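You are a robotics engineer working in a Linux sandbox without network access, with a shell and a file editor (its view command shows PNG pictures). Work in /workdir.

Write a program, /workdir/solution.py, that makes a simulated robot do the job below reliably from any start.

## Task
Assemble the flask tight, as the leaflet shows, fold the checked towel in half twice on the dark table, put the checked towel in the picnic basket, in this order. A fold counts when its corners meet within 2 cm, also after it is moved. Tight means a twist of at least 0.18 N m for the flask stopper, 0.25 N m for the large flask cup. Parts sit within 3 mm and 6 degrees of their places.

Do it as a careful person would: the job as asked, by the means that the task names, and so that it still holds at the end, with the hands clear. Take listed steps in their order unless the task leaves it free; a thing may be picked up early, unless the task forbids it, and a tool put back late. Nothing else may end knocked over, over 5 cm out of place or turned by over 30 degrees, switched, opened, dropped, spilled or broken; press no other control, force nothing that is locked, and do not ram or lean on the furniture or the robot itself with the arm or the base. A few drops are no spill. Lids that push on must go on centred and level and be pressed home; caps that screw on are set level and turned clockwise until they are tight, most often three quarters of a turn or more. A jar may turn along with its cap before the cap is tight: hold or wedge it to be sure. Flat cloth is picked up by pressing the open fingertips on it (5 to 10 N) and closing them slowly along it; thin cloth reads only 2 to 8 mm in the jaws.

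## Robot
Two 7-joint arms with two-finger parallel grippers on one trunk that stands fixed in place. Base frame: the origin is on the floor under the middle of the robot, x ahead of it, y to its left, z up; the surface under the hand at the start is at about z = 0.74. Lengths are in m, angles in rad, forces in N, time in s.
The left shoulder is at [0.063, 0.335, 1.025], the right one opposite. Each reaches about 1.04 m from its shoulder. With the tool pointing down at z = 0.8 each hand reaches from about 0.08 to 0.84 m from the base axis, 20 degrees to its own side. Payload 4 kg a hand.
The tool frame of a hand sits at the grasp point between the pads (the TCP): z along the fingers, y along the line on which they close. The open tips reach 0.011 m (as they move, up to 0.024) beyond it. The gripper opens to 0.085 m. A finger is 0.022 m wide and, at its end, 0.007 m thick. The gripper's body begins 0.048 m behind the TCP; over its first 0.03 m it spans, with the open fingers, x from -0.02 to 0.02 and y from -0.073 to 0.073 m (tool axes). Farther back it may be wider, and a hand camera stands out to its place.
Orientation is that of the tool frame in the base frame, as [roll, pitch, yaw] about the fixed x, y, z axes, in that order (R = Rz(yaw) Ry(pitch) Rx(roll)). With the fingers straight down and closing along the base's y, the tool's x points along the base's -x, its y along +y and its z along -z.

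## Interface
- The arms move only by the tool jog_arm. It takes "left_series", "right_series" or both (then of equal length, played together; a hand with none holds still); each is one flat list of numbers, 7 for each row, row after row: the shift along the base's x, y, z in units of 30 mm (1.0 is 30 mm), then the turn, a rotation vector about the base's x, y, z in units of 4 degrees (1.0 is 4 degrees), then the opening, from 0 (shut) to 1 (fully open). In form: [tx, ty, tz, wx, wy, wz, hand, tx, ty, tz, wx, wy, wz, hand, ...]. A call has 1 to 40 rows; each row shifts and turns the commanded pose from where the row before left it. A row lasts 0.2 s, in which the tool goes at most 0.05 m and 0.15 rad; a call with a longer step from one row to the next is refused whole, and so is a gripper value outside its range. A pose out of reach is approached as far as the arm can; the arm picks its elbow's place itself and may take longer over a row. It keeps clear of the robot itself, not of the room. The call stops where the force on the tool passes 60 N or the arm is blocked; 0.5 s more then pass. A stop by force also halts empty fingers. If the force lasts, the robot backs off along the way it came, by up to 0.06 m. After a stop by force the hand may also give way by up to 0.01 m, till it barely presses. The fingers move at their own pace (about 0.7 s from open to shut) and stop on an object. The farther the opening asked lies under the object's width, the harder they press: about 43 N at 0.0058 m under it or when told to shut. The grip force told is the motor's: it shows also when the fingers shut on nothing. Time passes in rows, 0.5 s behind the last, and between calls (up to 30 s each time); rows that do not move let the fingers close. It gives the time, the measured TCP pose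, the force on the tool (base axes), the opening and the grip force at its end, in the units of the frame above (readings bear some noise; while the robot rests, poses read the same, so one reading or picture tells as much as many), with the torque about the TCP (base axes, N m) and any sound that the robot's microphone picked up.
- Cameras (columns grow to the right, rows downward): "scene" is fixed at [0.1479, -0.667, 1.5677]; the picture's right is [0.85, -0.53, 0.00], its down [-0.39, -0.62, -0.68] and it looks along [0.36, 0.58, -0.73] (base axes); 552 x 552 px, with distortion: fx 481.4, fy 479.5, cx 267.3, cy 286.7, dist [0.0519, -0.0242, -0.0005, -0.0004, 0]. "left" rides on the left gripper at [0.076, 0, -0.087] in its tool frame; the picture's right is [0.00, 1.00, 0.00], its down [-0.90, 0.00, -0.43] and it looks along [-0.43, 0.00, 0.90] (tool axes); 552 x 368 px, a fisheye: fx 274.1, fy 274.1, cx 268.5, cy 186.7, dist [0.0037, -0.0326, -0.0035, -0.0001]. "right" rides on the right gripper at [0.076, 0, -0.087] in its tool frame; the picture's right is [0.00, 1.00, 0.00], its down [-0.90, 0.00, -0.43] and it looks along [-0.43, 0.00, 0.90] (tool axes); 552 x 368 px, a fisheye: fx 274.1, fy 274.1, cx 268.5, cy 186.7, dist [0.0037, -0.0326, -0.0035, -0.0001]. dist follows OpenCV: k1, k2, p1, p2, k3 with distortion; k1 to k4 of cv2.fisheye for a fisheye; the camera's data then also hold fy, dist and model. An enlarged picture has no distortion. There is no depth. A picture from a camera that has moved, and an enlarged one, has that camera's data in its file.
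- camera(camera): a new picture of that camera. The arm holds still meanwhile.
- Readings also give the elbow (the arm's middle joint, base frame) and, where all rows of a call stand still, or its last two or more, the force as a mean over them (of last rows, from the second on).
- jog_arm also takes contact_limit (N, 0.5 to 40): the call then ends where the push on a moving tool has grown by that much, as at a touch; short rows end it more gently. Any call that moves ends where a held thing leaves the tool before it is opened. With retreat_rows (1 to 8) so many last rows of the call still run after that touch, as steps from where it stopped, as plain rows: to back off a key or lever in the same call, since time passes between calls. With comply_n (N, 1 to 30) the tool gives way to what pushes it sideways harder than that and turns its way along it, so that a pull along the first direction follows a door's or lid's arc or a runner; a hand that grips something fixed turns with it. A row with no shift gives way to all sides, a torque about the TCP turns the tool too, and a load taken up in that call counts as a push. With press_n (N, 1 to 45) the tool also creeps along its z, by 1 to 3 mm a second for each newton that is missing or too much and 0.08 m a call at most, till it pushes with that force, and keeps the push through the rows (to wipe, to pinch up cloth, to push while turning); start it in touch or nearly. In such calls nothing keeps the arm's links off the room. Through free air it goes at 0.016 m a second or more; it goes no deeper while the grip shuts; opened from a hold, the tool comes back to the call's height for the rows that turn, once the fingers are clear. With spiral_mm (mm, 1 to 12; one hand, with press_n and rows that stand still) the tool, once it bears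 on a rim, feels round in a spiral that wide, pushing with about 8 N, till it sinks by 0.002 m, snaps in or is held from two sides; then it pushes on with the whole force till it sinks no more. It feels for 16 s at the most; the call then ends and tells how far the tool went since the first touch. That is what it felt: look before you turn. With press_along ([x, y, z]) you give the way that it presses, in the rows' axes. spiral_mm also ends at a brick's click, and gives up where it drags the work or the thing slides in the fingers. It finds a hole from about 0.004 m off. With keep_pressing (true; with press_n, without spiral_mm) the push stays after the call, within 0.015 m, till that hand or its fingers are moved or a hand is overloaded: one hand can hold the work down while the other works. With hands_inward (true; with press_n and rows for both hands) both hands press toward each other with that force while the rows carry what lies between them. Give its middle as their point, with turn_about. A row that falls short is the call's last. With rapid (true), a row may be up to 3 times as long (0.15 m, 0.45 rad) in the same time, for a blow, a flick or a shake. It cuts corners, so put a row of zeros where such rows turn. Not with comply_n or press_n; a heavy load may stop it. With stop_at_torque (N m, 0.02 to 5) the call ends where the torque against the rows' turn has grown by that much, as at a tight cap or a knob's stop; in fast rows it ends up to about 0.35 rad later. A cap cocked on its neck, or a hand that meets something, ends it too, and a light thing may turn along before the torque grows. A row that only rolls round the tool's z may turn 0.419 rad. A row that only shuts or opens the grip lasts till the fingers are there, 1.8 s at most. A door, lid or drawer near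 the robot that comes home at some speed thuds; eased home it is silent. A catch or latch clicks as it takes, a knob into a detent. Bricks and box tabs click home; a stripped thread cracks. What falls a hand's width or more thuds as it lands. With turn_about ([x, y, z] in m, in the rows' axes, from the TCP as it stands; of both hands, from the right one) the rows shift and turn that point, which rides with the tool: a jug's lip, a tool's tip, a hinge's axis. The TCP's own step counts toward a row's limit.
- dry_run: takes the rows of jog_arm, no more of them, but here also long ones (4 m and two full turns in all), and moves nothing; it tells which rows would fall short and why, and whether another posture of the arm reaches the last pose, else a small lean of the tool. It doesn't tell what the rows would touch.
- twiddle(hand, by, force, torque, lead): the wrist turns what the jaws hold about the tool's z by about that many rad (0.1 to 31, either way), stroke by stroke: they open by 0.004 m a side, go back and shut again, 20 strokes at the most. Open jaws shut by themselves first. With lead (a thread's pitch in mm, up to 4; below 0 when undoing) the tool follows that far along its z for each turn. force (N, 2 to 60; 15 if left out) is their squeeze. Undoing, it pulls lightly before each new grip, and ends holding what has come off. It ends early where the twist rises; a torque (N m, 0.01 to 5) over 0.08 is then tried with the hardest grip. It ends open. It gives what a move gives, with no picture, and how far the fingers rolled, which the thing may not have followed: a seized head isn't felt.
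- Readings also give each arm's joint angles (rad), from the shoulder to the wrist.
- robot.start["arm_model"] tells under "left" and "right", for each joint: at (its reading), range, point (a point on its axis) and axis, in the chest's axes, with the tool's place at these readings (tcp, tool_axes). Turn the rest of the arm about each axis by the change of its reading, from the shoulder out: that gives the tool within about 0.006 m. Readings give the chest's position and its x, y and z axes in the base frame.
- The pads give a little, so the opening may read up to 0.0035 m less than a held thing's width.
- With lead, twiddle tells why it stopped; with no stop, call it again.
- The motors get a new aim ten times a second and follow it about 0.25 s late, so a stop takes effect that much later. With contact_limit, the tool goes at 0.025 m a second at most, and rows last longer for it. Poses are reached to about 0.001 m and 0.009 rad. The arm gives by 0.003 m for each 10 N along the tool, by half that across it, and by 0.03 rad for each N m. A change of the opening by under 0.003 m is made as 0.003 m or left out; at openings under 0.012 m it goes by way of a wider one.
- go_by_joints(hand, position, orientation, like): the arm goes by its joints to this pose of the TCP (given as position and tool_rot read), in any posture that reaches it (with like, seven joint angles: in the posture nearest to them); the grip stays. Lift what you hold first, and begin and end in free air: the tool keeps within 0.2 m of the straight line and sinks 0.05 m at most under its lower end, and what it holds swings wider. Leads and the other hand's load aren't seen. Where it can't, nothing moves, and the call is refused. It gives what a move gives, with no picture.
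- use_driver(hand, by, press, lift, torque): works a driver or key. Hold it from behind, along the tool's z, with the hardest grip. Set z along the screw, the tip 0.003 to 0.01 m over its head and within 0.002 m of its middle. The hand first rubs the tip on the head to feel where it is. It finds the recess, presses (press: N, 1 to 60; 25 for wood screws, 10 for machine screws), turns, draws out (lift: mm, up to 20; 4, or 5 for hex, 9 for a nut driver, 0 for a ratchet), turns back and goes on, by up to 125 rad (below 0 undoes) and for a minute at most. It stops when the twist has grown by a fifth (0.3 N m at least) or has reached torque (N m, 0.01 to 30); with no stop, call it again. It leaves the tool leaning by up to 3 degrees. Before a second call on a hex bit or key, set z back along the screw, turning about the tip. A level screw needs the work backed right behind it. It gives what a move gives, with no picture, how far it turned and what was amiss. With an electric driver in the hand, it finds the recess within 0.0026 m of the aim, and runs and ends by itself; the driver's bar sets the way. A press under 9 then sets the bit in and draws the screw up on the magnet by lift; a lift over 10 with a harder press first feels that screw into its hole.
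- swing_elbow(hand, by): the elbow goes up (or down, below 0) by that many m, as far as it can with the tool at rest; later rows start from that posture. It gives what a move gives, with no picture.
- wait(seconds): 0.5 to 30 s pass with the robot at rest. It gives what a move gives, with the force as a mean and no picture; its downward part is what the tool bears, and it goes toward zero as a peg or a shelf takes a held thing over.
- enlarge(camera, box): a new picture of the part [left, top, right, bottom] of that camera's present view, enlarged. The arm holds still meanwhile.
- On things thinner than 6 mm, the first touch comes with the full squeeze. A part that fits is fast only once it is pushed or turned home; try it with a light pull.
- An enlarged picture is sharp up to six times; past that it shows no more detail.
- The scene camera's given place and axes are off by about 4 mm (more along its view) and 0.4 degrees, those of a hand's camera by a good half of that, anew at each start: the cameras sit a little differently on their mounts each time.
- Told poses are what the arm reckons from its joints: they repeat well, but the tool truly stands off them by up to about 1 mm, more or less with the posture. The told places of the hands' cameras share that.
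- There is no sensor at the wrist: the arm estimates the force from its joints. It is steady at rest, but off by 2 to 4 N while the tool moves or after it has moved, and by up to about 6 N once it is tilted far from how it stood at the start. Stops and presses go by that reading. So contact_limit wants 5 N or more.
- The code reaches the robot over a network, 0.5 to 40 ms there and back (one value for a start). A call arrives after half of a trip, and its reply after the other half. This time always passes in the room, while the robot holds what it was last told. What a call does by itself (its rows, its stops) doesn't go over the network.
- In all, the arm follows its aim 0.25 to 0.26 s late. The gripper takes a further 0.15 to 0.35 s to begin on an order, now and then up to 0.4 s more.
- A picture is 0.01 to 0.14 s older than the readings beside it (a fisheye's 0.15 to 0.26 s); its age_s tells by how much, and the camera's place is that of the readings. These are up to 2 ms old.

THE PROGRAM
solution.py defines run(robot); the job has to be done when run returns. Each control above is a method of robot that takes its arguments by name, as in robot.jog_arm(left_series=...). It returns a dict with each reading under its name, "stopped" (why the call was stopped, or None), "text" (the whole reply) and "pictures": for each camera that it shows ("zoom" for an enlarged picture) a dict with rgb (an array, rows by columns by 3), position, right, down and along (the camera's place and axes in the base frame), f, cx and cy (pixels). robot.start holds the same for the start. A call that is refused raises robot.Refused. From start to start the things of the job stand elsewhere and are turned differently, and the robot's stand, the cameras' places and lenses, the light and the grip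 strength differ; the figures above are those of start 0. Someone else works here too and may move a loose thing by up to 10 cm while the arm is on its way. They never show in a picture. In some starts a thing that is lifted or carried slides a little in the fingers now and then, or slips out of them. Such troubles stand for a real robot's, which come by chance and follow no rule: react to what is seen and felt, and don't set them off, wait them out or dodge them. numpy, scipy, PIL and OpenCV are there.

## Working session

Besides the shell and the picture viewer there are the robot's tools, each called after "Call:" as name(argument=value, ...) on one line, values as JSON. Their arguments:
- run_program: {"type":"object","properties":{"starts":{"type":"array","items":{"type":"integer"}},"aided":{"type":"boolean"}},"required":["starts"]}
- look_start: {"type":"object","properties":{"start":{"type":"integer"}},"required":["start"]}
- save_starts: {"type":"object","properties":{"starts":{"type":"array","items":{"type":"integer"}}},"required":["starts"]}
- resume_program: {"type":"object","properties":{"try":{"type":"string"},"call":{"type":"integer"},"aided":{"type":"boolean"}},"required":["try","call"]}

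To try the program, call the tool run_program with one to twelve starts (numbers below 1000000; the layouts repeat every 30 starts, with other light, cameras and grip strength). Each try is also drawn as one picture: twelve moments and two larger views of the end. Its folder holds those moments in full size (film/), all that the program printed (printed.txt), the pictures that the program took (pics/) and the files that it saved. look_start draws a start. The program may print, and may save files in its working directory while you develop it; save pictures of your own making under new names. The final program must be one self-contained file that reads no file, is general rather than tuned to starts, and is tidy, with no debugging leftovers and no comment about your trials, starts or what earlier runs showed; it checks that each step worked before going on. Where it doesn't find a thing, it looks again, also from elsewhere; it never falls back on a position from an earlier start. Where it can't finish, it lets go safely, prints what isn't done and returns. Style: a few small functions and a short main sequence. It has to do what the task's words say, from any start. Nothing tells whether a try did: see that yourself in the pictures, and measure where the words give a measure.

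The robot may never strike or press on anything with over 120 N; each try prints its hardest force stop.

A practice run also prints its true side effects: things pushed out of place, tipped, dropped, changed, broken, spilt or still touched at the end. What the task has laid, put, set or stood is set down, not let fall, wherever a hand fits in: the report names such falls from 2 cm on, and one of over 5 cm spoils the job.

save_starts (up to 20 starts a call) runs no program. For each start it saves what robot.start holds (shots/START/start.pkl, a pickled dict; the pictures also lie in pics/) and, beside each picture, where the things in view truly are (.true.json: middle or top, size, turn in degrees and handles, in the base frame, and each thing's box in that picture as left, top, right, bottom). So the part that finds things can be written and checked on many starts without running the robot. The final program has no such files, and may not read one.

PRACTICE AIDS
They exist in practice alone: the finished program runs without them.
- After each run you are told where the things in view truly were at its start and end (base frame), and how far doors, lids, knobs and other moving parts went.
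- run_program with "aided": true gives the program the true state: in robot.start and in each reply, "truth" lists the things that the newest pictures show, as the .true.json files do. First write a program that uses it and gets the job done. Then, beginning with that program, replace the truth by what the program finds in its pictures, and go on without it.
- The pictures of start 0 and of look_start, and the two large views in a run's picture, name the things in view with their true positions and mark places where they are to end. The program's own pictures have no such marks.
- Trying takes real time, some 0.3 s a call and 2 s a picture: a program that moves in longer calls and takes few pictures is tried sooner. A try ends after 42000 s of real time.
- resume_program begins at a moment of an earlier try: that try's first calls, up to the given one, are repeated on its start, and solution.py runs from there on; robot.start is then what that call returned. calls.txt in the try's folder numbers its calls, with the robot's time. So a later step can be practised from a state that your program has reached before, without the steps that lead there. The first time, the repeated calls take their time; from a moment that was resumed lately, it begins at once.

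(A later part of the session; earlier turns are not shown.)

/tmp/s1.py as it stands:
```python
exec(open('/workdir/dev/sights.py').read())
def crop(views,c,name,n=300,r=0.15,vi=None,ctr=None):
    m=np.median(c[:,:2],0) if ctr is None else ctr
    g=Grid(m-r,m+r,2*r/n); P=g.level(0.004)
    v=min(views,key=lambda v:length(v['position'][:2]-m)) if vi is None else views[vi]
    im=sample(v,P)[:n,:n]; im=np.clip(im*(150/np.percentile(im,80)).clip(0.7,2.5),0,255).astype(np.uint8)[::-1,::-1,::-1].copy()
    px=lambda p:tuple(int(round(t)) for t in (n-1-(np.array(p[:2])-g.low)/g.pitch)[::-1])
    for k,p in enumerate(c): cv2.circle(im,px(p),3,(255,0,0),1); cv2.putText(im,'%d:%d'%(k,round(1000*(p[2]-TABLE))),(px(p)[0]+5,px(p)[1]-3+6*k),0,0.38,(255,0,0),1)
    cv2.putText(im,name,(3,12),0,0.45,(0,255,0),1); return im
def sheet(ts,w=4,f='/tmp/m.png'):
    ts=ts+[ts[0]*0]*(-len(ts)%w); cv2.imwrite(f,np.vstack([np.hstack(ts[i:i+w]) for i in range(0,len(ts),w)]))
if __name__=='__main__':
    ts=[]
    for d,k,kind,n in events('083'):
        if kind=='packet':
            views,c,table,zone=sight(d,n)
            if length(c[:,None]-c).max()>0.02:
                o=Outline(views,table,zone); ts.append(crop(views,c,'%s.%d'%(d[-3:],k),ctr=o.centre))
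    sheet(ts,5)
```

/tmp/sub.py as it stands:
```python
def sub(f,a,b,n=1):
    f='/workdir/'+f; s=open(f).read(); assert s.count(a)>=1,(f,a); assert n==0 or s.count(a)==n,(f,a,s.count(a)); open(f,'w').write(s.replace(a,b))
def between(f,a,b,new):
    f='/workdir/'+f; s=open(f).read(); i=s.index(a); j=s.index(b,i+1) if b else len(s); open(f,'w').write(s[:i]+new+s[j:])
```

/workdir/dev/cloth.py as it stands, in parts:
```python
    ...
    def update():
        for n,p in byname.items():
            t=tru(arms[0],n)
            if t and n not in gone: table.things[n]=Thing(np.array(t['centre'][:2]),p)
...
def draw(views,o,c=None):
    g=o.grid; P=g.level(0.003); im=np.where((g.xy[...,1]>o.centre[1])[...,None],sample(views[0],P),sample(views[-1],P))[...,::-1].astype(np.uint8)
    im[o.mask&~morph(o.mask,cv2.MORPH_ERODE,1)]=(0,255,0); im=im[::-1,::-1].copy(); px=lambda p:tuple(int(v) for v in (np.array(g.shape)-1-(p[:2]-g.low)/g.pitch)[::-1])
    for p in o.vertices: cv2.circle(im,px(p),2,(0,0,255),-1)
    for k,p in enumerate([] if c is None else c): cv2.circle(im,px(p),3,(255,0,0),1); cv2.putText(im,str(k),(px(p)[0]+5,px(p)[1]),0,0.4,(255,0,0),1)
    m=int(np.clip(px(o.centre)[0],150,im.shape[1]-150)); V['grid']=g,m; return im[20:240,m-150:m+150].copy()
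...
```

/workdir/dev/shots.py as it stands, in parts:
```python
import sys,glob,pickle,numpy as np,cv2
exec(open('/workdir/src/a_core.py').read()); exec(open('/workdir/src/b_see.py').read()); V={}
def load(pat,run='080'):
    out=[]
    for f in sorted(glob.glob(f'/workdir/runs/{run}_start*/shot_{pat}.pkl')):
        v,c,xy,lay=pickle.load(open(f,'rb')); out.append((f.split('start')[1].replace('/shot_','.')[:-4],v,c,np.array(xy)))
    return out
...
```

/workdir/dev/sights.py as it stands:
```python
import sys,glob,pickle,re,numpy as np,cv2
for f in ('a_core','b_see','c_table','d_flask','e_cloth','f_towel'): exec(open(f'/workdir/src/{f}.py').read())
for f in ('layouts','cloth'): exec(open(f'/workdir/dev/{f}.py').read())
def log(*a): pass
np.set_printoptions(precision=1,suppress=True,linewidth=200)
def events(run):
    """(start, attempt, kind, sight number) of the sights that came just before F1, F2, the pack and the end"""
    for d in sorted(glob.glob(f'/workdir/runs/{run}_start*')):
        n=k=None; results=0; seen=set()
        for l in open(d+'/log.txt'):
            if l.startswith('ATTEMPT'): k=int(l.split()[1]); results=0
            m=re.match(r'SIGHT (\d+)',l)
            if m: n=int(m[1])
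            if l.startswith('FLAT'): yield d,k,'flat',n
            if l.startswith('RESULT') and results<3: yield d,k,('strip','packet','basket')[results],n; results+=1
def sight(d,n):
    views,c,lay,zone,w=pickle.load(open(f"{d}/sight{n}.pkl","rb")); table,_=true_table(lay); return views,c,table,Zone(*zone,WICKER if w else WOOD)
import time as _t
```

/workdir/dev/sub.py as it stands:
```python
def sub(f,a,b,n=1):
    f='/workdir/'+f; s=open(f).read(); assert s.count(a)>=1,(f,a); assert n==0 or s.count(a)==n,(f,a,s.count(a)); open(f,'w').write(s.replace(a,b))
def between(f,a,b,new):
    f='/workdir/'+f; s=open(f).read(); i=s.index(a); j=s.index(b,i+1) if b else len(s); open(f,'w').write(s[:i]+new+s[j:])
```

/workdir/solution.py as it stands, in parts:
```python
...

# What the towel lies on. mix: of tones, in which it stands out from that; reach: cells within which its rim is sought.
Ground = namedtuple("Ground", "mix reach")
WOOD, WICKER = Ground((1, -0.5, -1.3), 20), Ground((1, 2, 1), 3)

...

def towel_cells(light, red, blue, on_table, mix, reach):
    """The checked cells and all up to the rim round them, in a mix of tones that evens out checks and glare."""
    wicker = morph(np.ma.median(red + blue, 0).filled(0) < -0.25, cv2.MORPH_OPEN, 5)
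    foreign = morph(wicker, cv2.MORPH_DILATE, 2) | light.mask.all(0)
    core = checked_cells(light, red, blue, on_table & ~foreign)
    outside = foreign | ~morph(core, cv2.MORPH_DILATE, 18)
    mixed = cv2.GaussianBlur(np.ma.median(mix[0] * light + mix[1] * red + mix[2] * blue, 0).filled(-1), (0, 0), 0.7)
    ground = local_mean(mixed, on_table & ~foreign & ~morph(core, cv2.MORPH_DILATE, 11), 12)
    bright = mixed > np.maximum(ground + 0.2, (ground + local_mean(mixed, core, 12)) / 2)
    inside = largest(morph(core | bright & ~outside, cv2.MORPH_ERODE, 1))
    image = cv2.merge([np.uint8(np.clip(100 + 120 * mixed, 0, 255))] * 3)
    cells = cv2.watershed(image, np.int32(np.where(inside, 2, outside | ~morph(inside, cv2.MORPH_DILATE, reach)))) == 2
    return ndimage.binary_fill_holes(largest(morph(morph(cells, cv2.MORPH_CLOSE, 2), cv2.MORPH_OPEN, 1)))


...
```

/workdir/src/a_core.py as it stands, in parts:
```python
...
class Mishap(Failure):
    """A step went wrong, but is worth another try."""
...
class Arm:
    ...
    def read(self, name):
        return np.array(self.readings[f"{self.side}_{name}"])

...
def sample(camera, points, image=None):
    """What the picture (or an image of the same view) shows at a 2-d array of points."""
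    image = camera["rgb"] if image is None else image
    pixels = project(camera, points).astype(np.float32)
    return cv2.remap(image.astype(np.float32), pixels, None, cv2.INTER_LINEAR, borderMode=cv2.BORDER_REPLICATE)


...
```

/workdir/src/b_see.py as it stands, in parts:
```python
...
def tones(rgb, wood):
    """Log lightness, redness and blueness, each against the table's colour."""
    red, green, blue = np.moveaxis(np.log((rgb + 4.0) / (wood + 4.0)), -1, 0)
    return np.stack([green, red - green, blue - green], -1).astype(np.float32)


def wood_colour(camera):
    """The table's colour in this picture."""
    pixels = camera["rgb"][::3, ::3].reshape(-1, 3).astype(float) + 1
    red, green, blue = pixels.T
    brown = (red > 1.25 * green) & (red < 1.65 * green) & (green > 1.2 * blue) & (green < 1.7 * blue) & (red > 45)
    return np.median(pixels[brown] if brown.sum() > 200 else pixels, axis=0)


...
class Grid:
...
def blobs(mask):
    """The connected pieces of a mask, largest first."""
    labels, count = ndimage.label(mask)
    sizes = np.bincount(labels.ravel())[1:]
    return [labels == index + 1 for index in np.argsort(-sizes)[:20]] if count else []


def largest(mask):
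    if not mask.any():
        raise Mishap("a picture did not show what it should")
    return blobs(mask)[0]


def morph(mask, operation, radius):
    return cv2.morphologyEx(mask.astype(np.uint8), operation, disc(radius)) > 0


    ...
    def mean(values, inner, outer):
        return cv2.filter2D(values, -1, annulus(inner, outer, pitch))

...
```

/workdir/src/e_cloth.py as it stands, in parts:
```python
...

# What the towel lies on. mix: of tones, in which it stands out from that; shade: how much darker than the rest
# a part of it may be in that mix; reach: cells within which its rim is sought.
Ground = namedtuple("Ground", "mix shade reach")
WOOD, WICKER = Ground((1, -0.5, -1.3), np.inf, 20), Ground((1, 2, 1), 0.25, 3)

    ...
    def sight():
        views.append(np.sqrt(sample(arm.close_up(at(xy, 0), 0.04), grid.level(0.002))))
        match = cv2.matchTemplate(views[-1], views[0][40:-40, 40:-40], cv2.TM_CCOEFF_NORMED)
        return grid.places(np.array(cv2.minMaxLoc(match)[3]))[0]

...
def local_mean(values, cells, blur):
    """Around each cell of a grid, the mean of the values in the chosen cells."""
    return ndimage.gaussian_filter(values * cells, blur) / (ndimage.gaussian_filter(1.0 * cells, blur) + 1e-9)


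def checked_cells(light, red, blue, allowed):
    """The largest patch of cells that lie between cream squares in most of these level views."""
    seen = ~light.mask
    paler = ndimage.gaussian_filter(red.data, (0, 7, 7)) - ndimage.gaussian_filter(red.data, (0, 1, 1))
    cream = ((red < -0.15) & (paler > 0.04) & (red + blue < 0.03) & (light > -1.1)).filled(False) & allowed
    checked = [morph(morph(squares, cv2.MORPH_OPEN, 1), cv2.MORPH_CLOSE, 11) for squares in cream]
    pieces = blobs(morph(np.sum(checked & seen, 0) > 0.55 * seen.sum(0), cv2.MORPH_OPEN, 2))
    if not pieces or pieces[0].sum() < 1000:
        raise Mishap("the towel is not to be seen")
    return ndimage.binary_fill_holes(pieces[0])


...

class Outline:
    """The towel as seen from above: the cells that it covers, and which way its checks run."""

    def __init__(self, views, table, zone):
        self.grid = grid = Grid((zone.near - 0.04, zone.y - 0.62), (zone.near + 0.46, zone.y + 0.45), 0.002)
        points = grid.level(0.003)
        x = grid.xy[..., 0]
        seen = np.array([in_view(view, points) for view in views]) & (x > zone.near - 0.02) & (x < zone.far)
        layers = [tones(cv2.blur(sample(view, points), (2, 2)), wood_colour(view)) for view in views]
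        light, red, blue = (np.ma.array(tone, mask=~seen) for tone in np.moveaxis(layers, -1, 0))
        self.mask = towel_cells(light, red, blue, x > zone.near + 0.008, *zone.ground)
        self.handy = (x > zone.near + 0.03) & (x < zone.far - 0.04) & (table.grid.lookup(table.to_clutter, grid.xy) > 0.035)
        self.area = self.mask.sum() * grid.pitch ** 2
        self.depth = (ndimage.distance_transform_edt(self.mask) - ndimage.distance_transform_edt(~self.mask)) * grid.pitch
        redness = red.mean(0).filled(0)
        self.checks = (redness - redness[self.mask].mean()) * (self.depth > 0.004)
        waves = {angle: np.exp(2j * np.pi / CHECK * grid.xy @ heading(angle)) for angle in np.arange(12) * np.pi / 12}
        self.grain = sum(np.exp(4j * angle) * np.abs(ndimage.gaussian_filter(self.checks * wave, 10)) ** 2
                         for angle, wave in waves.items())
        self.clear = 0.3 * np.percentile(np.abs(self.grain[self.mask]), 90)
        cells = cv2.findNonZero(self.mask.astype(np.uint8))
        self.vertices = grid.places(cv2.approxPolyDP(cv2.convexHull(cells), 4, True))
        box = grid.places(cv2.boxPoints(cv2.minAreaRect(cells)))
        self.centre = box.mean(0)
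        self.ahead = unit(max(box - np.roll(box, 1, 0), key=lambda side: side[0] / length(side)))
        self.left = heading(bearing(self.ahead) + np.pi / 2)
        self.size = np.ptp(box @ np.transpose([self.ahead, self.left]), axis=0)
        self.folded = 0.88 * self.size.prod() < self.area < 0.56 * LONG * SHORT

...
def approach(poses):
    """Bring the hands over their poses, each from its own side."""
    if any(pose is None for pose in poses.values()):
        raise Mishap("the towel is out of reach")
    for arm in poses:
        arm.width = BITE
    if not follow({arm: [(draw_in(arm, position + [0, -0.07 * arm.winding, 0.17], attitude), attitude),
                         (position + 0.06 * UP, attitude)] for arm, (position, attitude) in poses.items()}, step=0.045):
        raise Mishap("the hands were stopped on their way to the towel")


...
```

View /tmp/m.png

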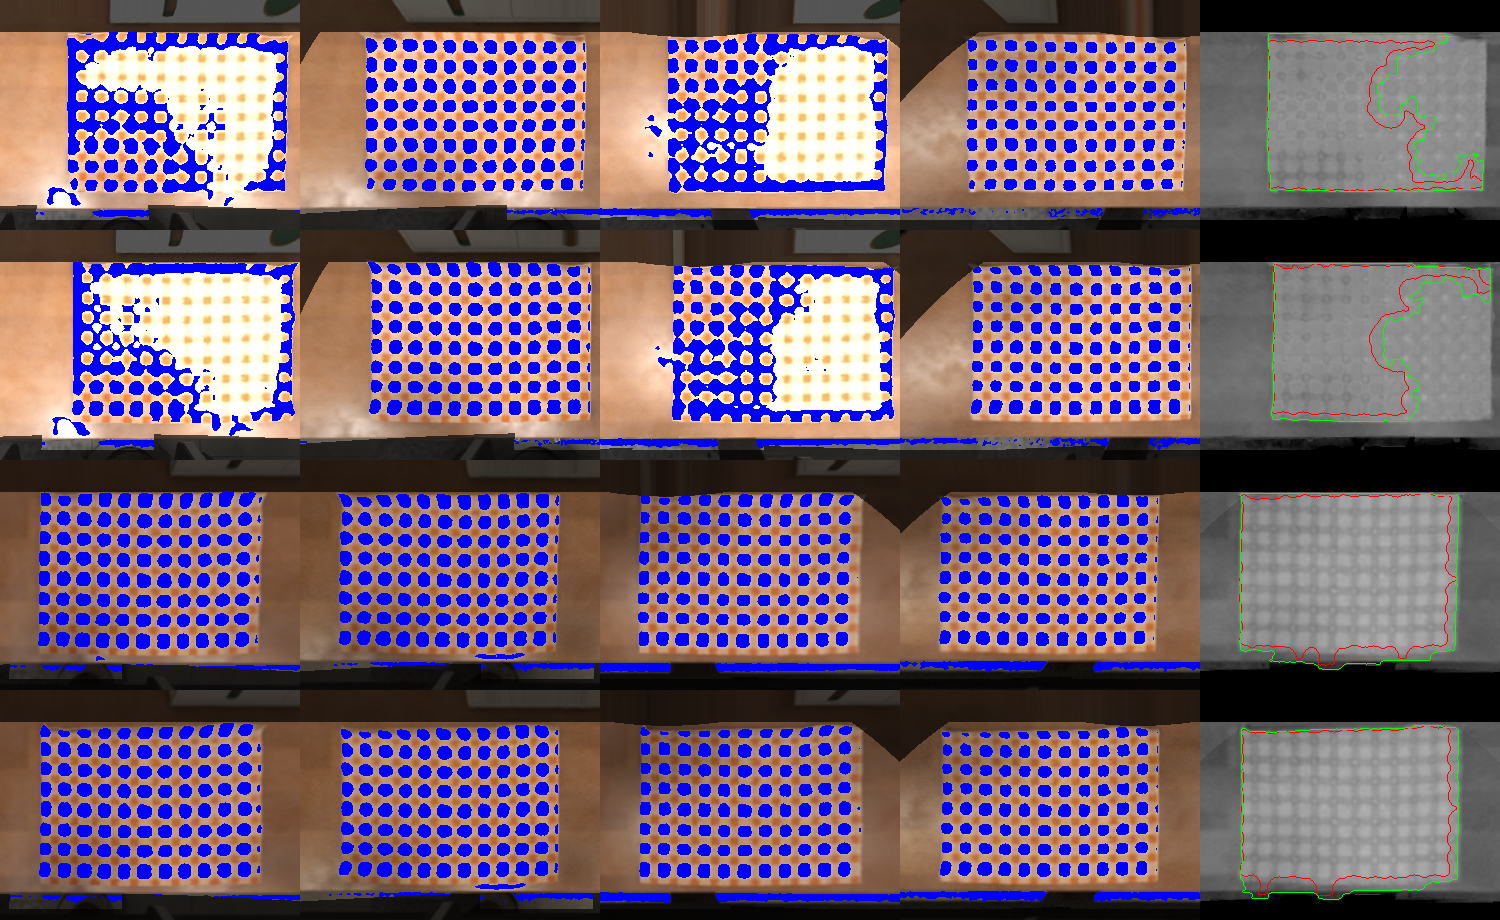

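```bash
cd /workdir; python3 - <<'E'
exec(open('dev/sub.py').read())
f='src/e_cloth.py'
between(f,'def checked_cells(','class Outline:','''def cream_cells(rgb, wood):
    """Which cells of a level view look like the towel's cream squares."""
    light, red, blue = np.moveaxis(tones(rgb, wood), -1, 0)
    paler = ndimage.gaussian_filter(red, 7) - ndimage.gaussian_filter(red, 1)
    return (red < -0.15) & ((paler > 0.04) | (rgb[..., 1] > 250)) & (red + blue < 0.03) & (light > -1.1)


def checked_cells(cream, seen):
    """The largest patch of cells that lie between cream squares in most of the views that show them."""
    checked = [morph(morph(squares, cv2.MORPH_OPEN, 1), cv2.MORPH_CLOSE, 11) for squares in cream & seen]
    pieces = blobs(morph(np.sum(checked & seen, 0) > 0.55 * seen.sum(0), cv2.MORPH_OPEN, 2))
    if not pieces or pieces[0].sum() < 1000:
        raise Mishap("the towel is not to be seen")
    return ndimage.binary_fill_holes(pieces[0])


def towel_cells(light, red, blue, cream, on_table, mix, shade, reach):
    """The checked cells and all up to the rim round them, in a mix of tones that evens out checks and glare."""
    wicker = morph(np.ma.median(red + blue, 0).filled(0) < -0.25, cv2.MORPH_OPEN, 5)
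    foreign = morph(wicker, cv2.MORPH_DILATE, 2) | light.mask.all(0)
    core = checked_cells(cream & morph(on_table, cv2.MORPH_ERODE, 4) & ~foreign, ~light.mask)
    outside = foreign | ~morph(core, cv2.MORPH_DILATE, 18)
    mixed = cv2.GaussianBlur(np.ma.median(mix[0] * light + mix[1] * red + mix[2] * blue, 0).filled(-1), (0, 0), 0.7)
    ground = local_mean(mixed, on_table & ~foreign & ~morph(core, cv2.MORPH_DILATE, 11), 12)
    cloth = local_mean(mixed, core, 12)
    bright = mixed > np.max([ground + 0.2, (ground + cloth) / 2, cloth - shade], 0)
    inside = largest(morph(core | bright & ~outside, cv2.MORPH_ERODE, 1))
    image = cv2.merge([np.uint8(np.clip(100 + 120 * mixed, 0, 255))] * 3)
    cells = cv2.watershed(image, np.int32(np.where(inside, 2, outside | ~morph(inside, cv2.MORPH_DILATE, reach)))) == 2
    return ndimage.binary_fill_holes(largest(morph(morph(cells, cv2.MORPH_CLOSE, 2), cv2.MORPH_OPEN, 1)))


''')
sub(f,'''        layers = [tones(cv2.blur(sample(view, points), (2, 2)), wood_colour(view)) for view in views]
        light, red, blue = (np.ma.array(tone, mask=~seen) for tone in np.moveaxis(layers, -1, 0))
        self.mask = towel_cells(light, red, blue, x > zone.near + 0.008, *zone.ground)
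''','''        levels = [(cv2.blur(sample(view, points), (2, 2)), wood_colour(view)) for view in views]
        light, red, blue = (np.ma.array(tone, mask=~seen) for tone in np.moveaxis([tones(*level) for level in levels], -1, 0))
        cream = np.array([cream_cells(*level) for level in levels])
        self.mask = towel_cells(light, red, blue, cream, x > zone.near + 0.008, *zone.ground)
''')
sub(f,'position + [0, -0.07 * arm.winding, 0.17]','position + [0, -0.07 * arm.winding, 0.24]')
E
cat > /tmp/s7.py <<'E'
import sys
exec(open('/tmp/s1.py').read().split("if __name__")[0])
old={}; exec(open('/workdir/src/a_core.py').read()+open('/workdir/src/b_see.py').read()+open('/workdir/dev/old_e_083.py').read()+'\ndef log(*a): pass',old)
ts=[]
for f in sorted(glob.glob('runs/083_start*/sight*.pkl'))[int(sys.argv[1])::2]:
    d,n=f.split('/sight'); views,c,table,zone=sight(d,int(n[:-4]))
    if zone.ground is WICKER: continue
    o=Outline(views,table,zone); p=old['Outline'](views,table,old['Zone'](*zone[:3])); diff=(o.mask^p.mask).sum()
    if diff>120:
        a,b=draw(views,p,c),draw(views,o,c); cv2.putText(a,d[-3:]+' '+n[:-4],(3,12),0,0.45,(0,255,0),1); ts.append(np.hstack([a,b])); print(d[-3:],n,diff)
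pickle.dump(ts,open('/tmp/ts%s.pkl'%sys.argv[1],'wb'))
E
time (OMP_NUM_THREADS=1 python3 /tmp/s7.py 0 & OMP_NUM_THREADS=1 python3 /tmp/s7.py 1; wait); grep -n "def assemble" -A32 src/d_flask.py
```

```text
121 18.pkl 548
126 20.pkl 511
126 4.pkl 164
127 5.pkl 401
129 17.pkl 6189
129 3.pkl 9589
132 23.pkl 122
132 25.pkl 188
135 2.pkl 529
149 10.pkl 675
149 14.pkl 664
149 21.pkl 496
149 8.pkl 783
126 29.pkl 262
127 8.pkl 1550
129 25.pkl 5702
129 4.pkl 11215
129 6.pkl 664
135 3.pkl 1272
142 11.pkl 196
149 22.pkl 521
149 5.pkl 432
149 7.pkl 541
468:def assemble(arms):
469-    """Build the flask up from its parts, in the leaflet's order; returns it as it stands then."""
470-    views = survey(arms)
471-    pickle.dump(views, open("survey.pkl", "wb"))
472-    table = Table(views)
473-    for part in (FLASK, *PARTS):
474-        places = candidates(part, views, lambda xy: table.holds(xy) & (table.apart(xy) > 0.035))
475-        table.things[part.name] = Thing(places[0] if places else np.array([table.front + 0.2, 0.2]), part)
476-        log("first", part.name, np.round(V["scores"], 2), miss(arms[0], part.name, table.things[part.name].xy, True))
477-        table.wipe(table.things[part.name].xy, part.radius)
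478-    arms = share_roles(arms, table)
479-    log("builder", arms[0].side)
480-    persist(arms, table, set_up, 0.1)
481-    persist(arms, table, calibrate_on_flask)
482-    for part in PARTS:
483-        persist(arms, table, mount, part)
484-        log("mounted", part.name, arms[0].readings["clock"])
485-    flask = persist(arms, table, lambda arms, table: find(*arms, table, FLASK.name))
486-    rest_both(arms, table)
487-    return flask
real	2m33.695s
user	5m0.515s
sys	0m1.569s
```

```bash
cd /workdir; python3 - <<'E'
import pickle,numpy as np,cv2
ts=pickle.load(open('/tmp/ts0.pkl','rb'))+pickle.load(open('/tmp/ts1.pkl','rb')); ts+=[ts[0]*0]*(-len(ts)%3)
cv2.imwrite('/tmp/m.png',cv2.resize(np.vstack([np.hstack(ts[i:i+3]) for i in range(0,len(ts),3)]),None,fx=0.85,fy=0.85,interpolation=cv2.INTER_AREA))
E
grep -n "FLASK = \|^PARTS" -A8 src/b_see.py | head -40; grep -n "_replace" src/*.py
```

```text
113:FLASK = Part("tea flask", 0.0303, 0.0234, 0.028, 0.0148, 0.0176, 0.162, (0.55, -0.32, 0.29), 0.27, 0.000, 0)
114-SLEEVE = Part("cork sleeve", 0.0303, 0.0303, 0.008, 0.0273, 0.0303, 0.060, (0.25, -0.04, -0.05), 0.25, 0.030, 0)
115-BAND = Part("grip band", 0.0303, 0.0303, 0.010, 0.0273, 0.0303, 0.018, (0.42, -0.08, -0.65), 0.3, 0.090, 0)
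116-RING = Part("shoulder ring", 0.0282, 0.0282, 0.008, 0.0239, 0.0282, 0.010, (0.15, 0.20, -0.12), 0.3, 0.130, 0)
117-INFUSER = Part("leaf infuser", 0.0173, 0.0173, 0.005, 0.0109, 0.0173, 0.050, (0.70, -0.31, 0.31), 0.45, 0.120, 0)
118-SEAL = Part("stopper seal", 0.0174, 0.0174, 0.007, 0.0079, 0.0174, 0.012, (-0.30, 0.65, 0.23), 0.4, 0.167, 0)
119-STOPPER = Part("flask stopper", 0.0174, 0.0174, 0.011, 0, 0.0172, 0.023, (-0.15, -0.28, 0.29), 0.4, 0.170, 0.006)
120-SMALL_CUP = Part("small flask cup", 0.0222, 0.0222, 0.020, 0, 0.0219, 0.048, (0.95, -0.32, 0.28), 0.7, 0.150, 0)
121-LARGE_CUP = Part("large flask cup", 0.0270, 0.0270, 0.020, 0, 0.0267, 0.062, (0.20, -0.65, 0.14), 0.15, 0.140, 0.0045)
122:PARTS = (SLEEVE, BAND, RING, INFUSER, SEAL, STOPPER, SMALL_CUP, LARGE_CUP)
123-TWISTS = {STOPPER.name: 0.3, LARGE_CUP.name: 0.4}       # N m; well over what counts as tight
124-LEAD = 0.003                                # pitch of both threads
125-TONE_WEIGHTS = np.array([0.4, 1.5, 1.0], np.float32)
126-
127-# A part that has fallen over. hue: the redness and blueness of its side; light: the range of its lightness;
128-# profile: (radius, height) from the foot up; grip: the (radius, height) where it is taken;
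129-# tilts: the angles from upright at which it may have come to rest.
130-Shape = namedtuple("Shape", "hue light profile grip tilts")
src/d_flask.py:63:            table.things[name] = guess = last._replace(xy=xy)
src/d_flask.py:72:        table.things[name] = last = last._replace(tilt=None) if search == "wide" else last
src/d_flask.py:186:    lump = Thing(thing.xy, part._replace(radius=max(part.radius, part.height / 2), waist=SHAPES[part.name].grip[0],
src/d_flask.py:430:    topped = part._replace(name=FLASK.name, radius=FLASK.radius, height=height)
src/d_flask.py:431:    return topped if part is LARGE_CUP else topped._replace(waist=FLASK.waist, hold=height - RING.seat - RING.height - 0.002)
```

View /tmp/m.png

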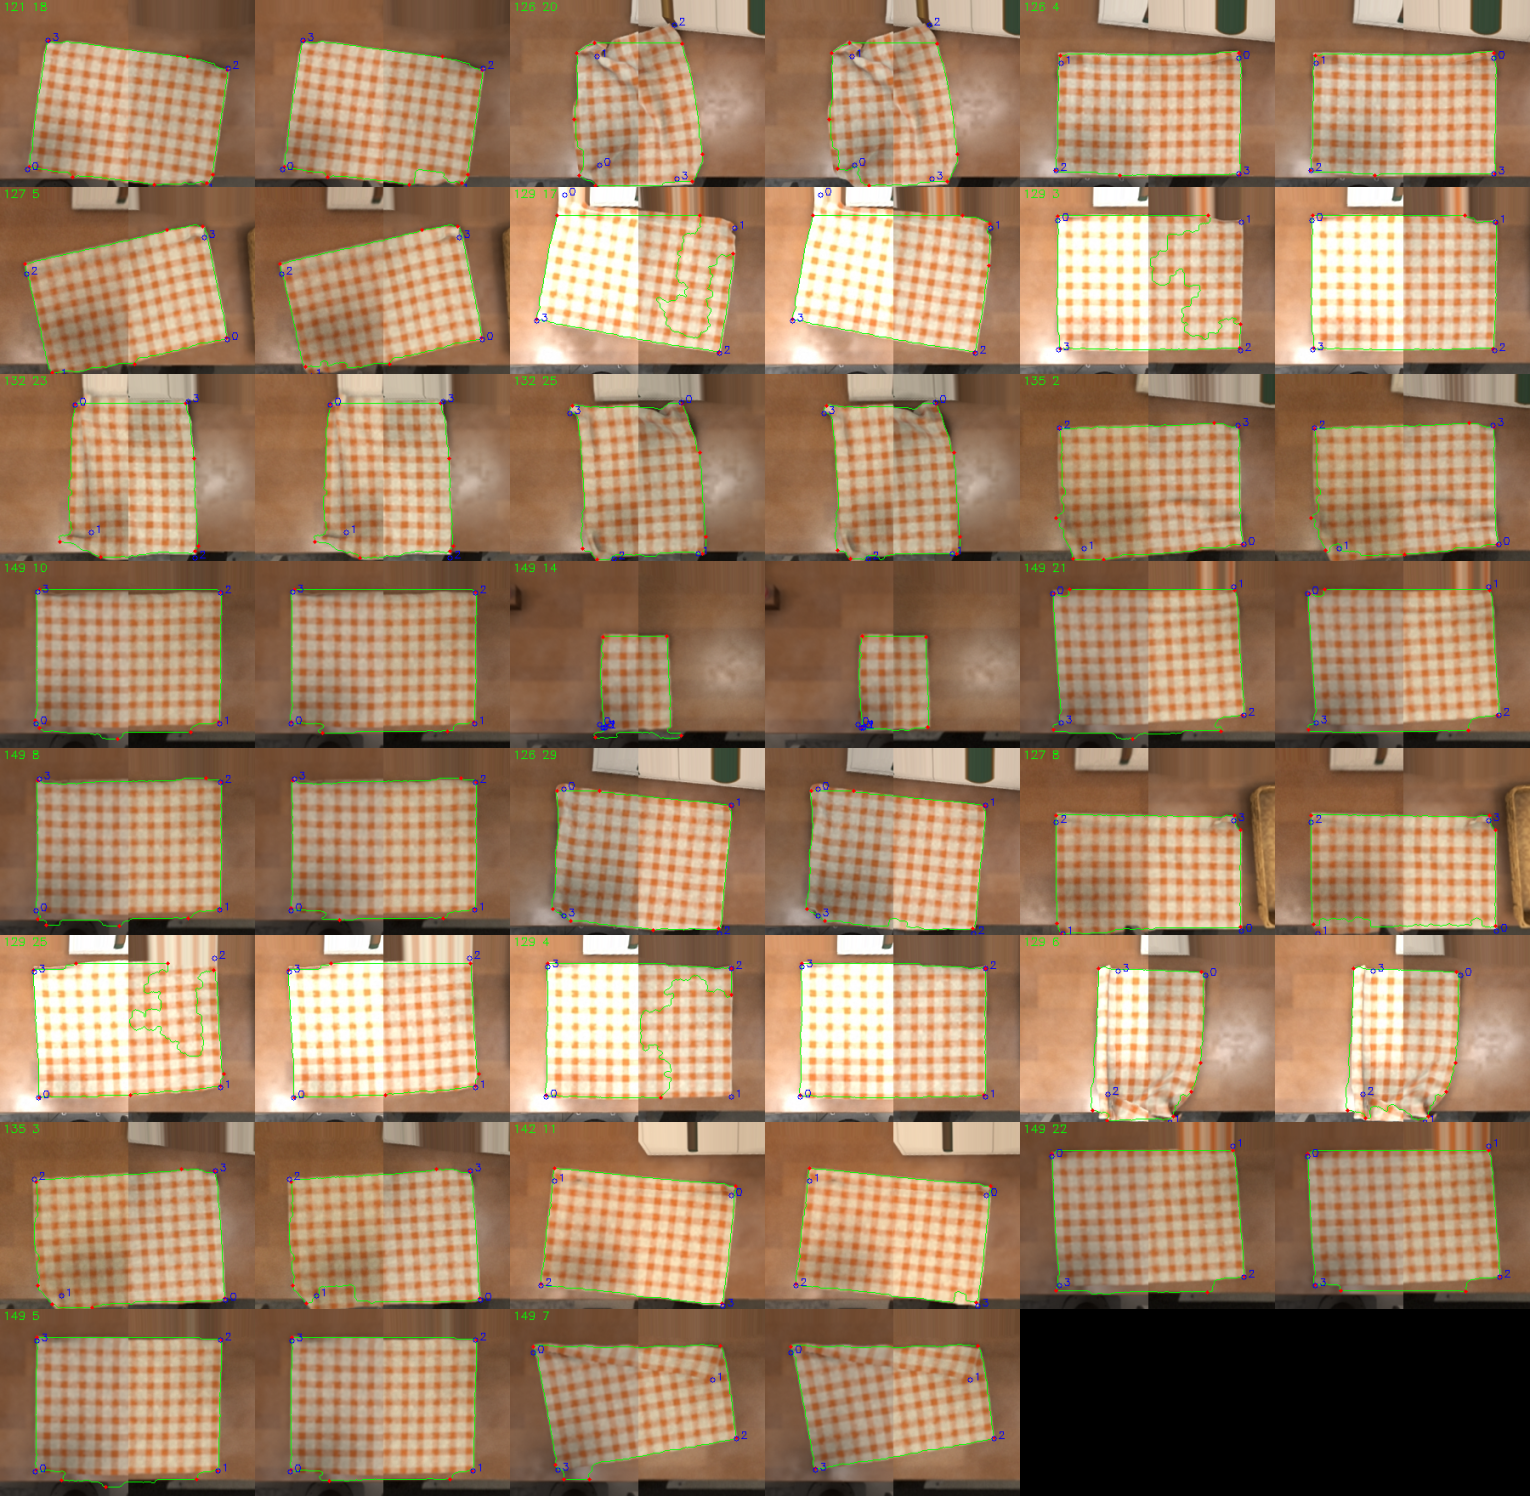

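```bash
cd /workdir; cat > /tmp/s8.py <<'E'
exec(open('/tmp/s1.py').read().split("if __name__")[0])
import inspect
src=open('src/e_cloth.py').read(); i=src.index('def towel_cells'); j=src.index('class Outline')
exec(src[i:j].replace("    return ndimage.binary_fill_holes(largest(morph(morph(cells","    globals().update(D=locals())\n    return ndimage.binary_fill_holes(largest(morph(morph(cells"))
ts=[]
for s,n in ((149,5),(149,8),(149,21),(149,22),(127,8),(135,3),(121,18),(142,11)):
    views,c,table,zone=sight('runs/083_start%d'%s,n); o=Outline(views,table,zone)
    j=int(np.argwhere(o.mask).mean(0)[1]); cut=lambda im:cv2.resize(np.ascontiguousarray(im[5:65,j-140:j+140][::-1,::-1]),None,fx=3,fy=3,interpolation=0)
    im=cv2.merge([np.uint8(np.clip(100+160*D['mixed'],0,255))]*3); ts.append(cut(im))
    edge=lambda m:m&~morph(m,cv2.MORPH_ERODE,1)
    im[edge(D['core'])]=(0,0,255); im[edge(D['inside'])]=(0,255,255); im[D['outside'],0]=200; im[edge(o.mask)]=(0,255,0); ts.append(cut(im))
sheet(ts,2)
E
python3 /tmp/s8.py
```

```text
(no output)
```

View /tmp/m.png

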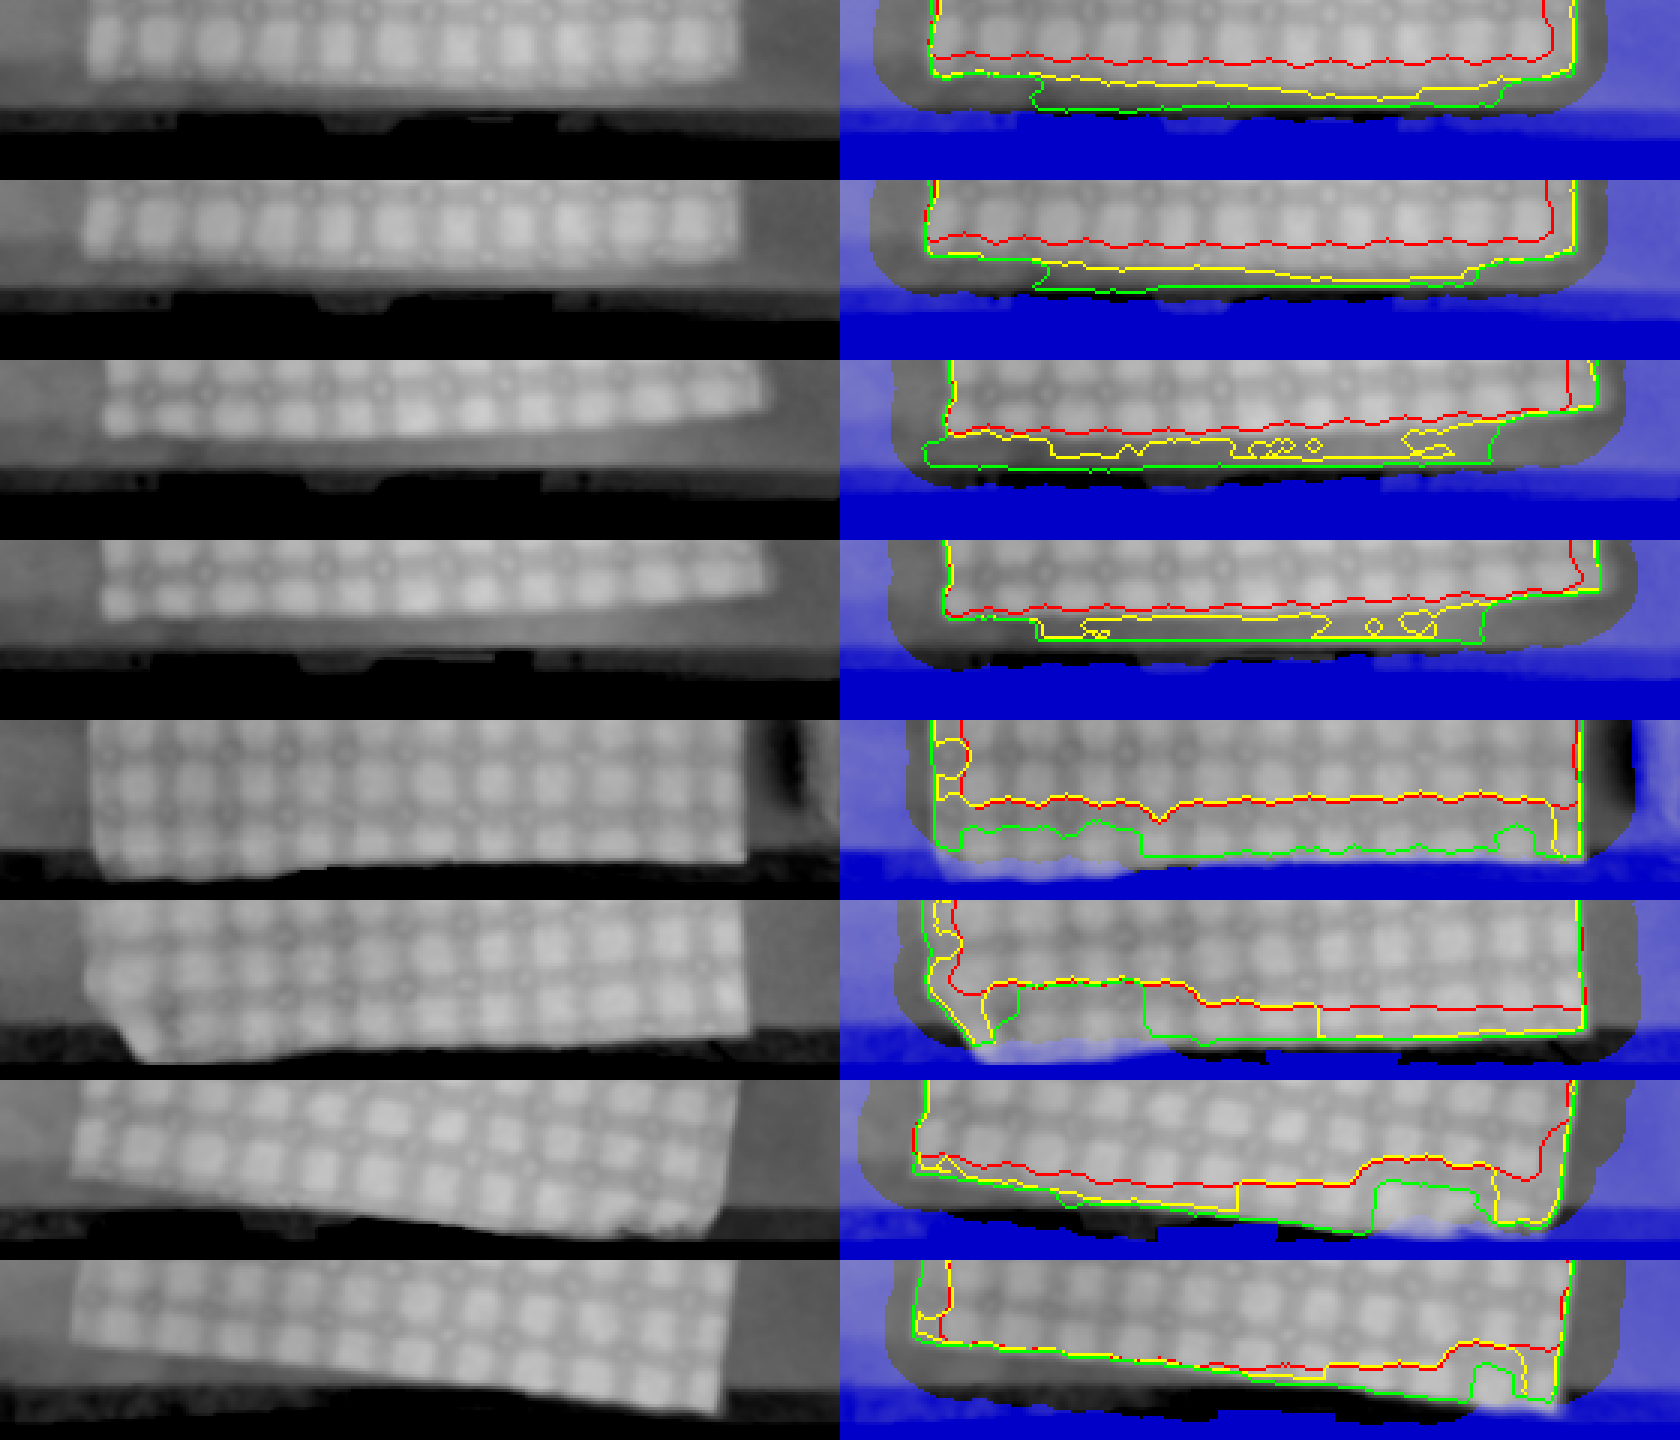

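```bash
cd /workdir; python3 - <<'E'
exec(open('dev/sub.py').read())
f='src/e_cloth.py'
sub(f,'''# What the towel lies on. mix: of tones, in which it stands out from that; shade: how much darker than the rest
# a part of it may be in that mix; reach: cells within which its rim is sought.
Ground = namedtuple("Ground", "mix shade reach")
WOOD, WICKER = Ground((1, -0.5, -1.3), np.inf, 20), Ground((1, 2, 1), 0.25, 3)''','''# What the towel lies on. mix: of tones, in which it stands out from that; reach: cells within which its rim is sought.
Ground = namedtuple("Ground", "mix reach")
WOOD, WICKER = Ground((1, -0.5, -1.3), 20), Ground((1, 2, 1), 3)''')
sub(f,'on_table, mix, shade, reach):','on_table, mix, reach):')
sub(f,'cloth - shade]','cloth - 0.25]')
sub(f,'morph(on_table, cv2.MORPH_ERODE, 4)','morph(on_table, cv2.MORPH_ERODE, 2)')
sub(f,'on_table & ~foreign & ~morph(core, cv2.MORPH_DILATE, 11), 12)','morph(on_table, cv2.MORPH_ERODE, 12) & ~foreign & ~morph(core, cv2.MORPH_DILATE, 11), 12)')
E
sed -i 's/if diff>120/if diff>100/' /tmp/s7.py; (OMP_NUM_THREADS=1 python3 /tmp/s7.py 0 & OMP_NUM_THREADS=1 python3 /tmp/s7.py 1; wait) | wc -l; cat > /tmp/s9.py <<'E'
import pickle,numpy as np,cv2
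ts=pickle.load(open('/tmp/ts0.pkl','rb'))+pickle.load(open('/tmp/ts1.pkl','rb')); ts=ts[:36]; ts+=[ts[0]*0]*(-len(ts)%4)
cv2.imwrite('/tmp/m.png',cv2.resize(np.vstack([np.hstack(ts[i:i+4]) for i in range(0,len(ts),4)]),None,fx=0.8,fy=0.8,interpolation=cv2.INTER_AREA))
E
python3 /tmp/s9.py
```

```text
39
```

View /tmp/m.png

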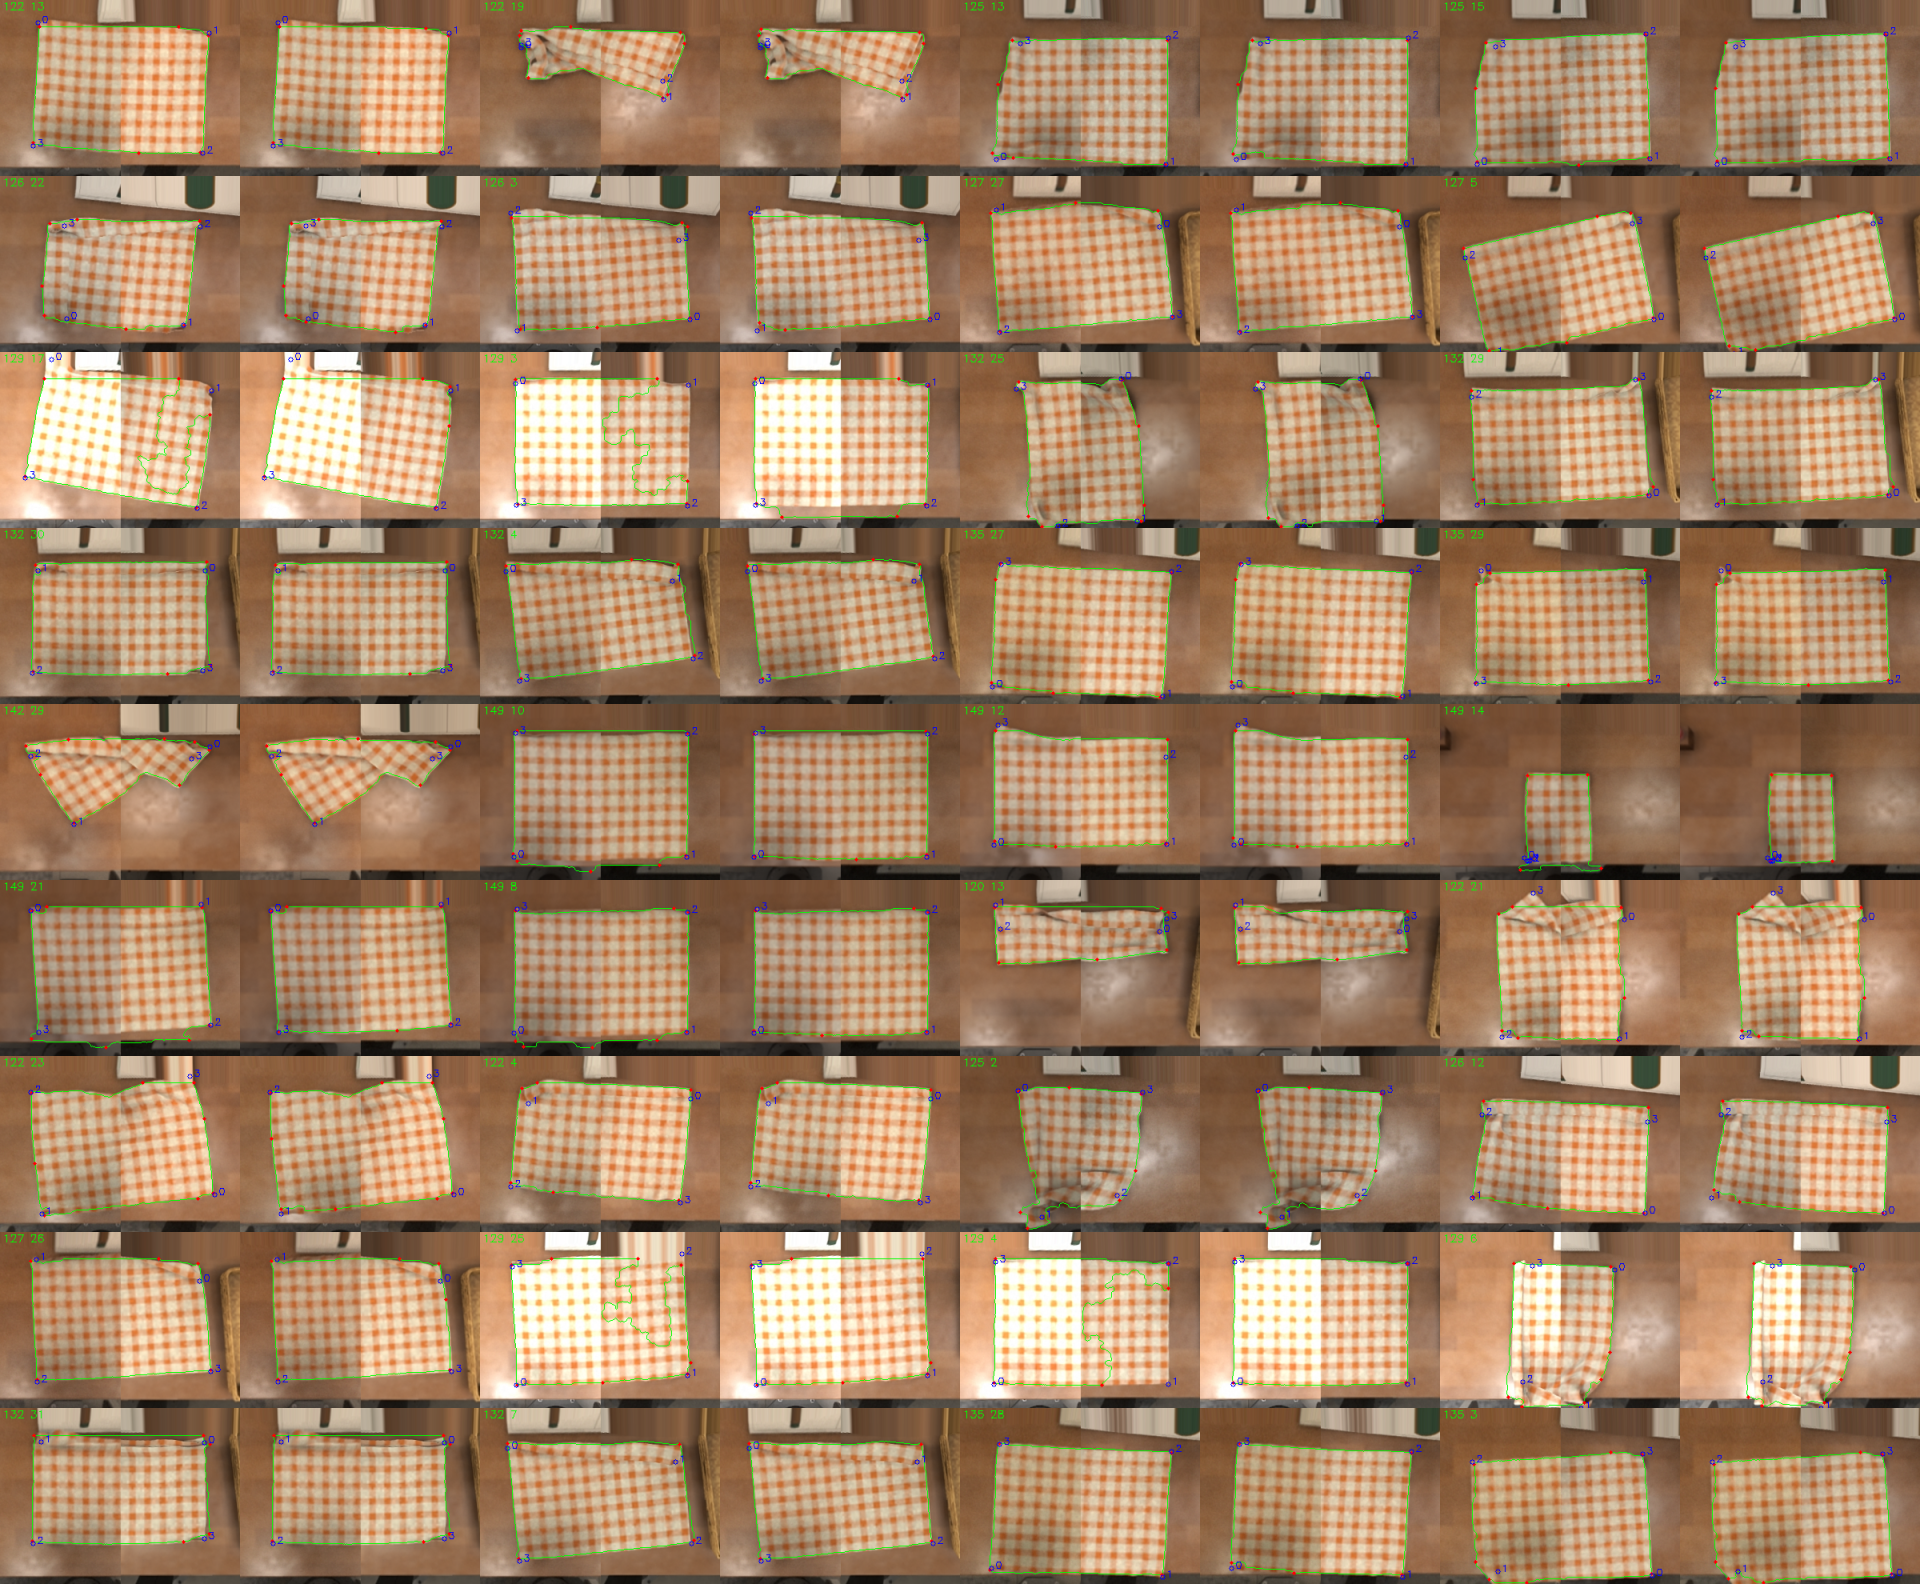

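```bash
cd /workdir; python3 - <<'E'
exec(open('dev/sub.py').read())
f='src/e_cloth.py'
sub(f,'morph(on_table, cv2.MORPH_ERODE, 12) & ~foreign & ~morph(core, cv2.MORPH_DILATE, 11), 12)','on_table & ~foreign & ~morph(core, cv2.MORPH_DILATE, 11), 12)')
E
sed -i 's/if diff>100/if diff>220/' /tmp/s7.py; (OMP_NUM_THREADS=1 python3 /tmp/s7.py 0 & OMP_NUM_THREADS=1 python3 /tmp/s7.py 1; wait) | wc -l; python3 /tmp/s9.py
```

```text
17
```

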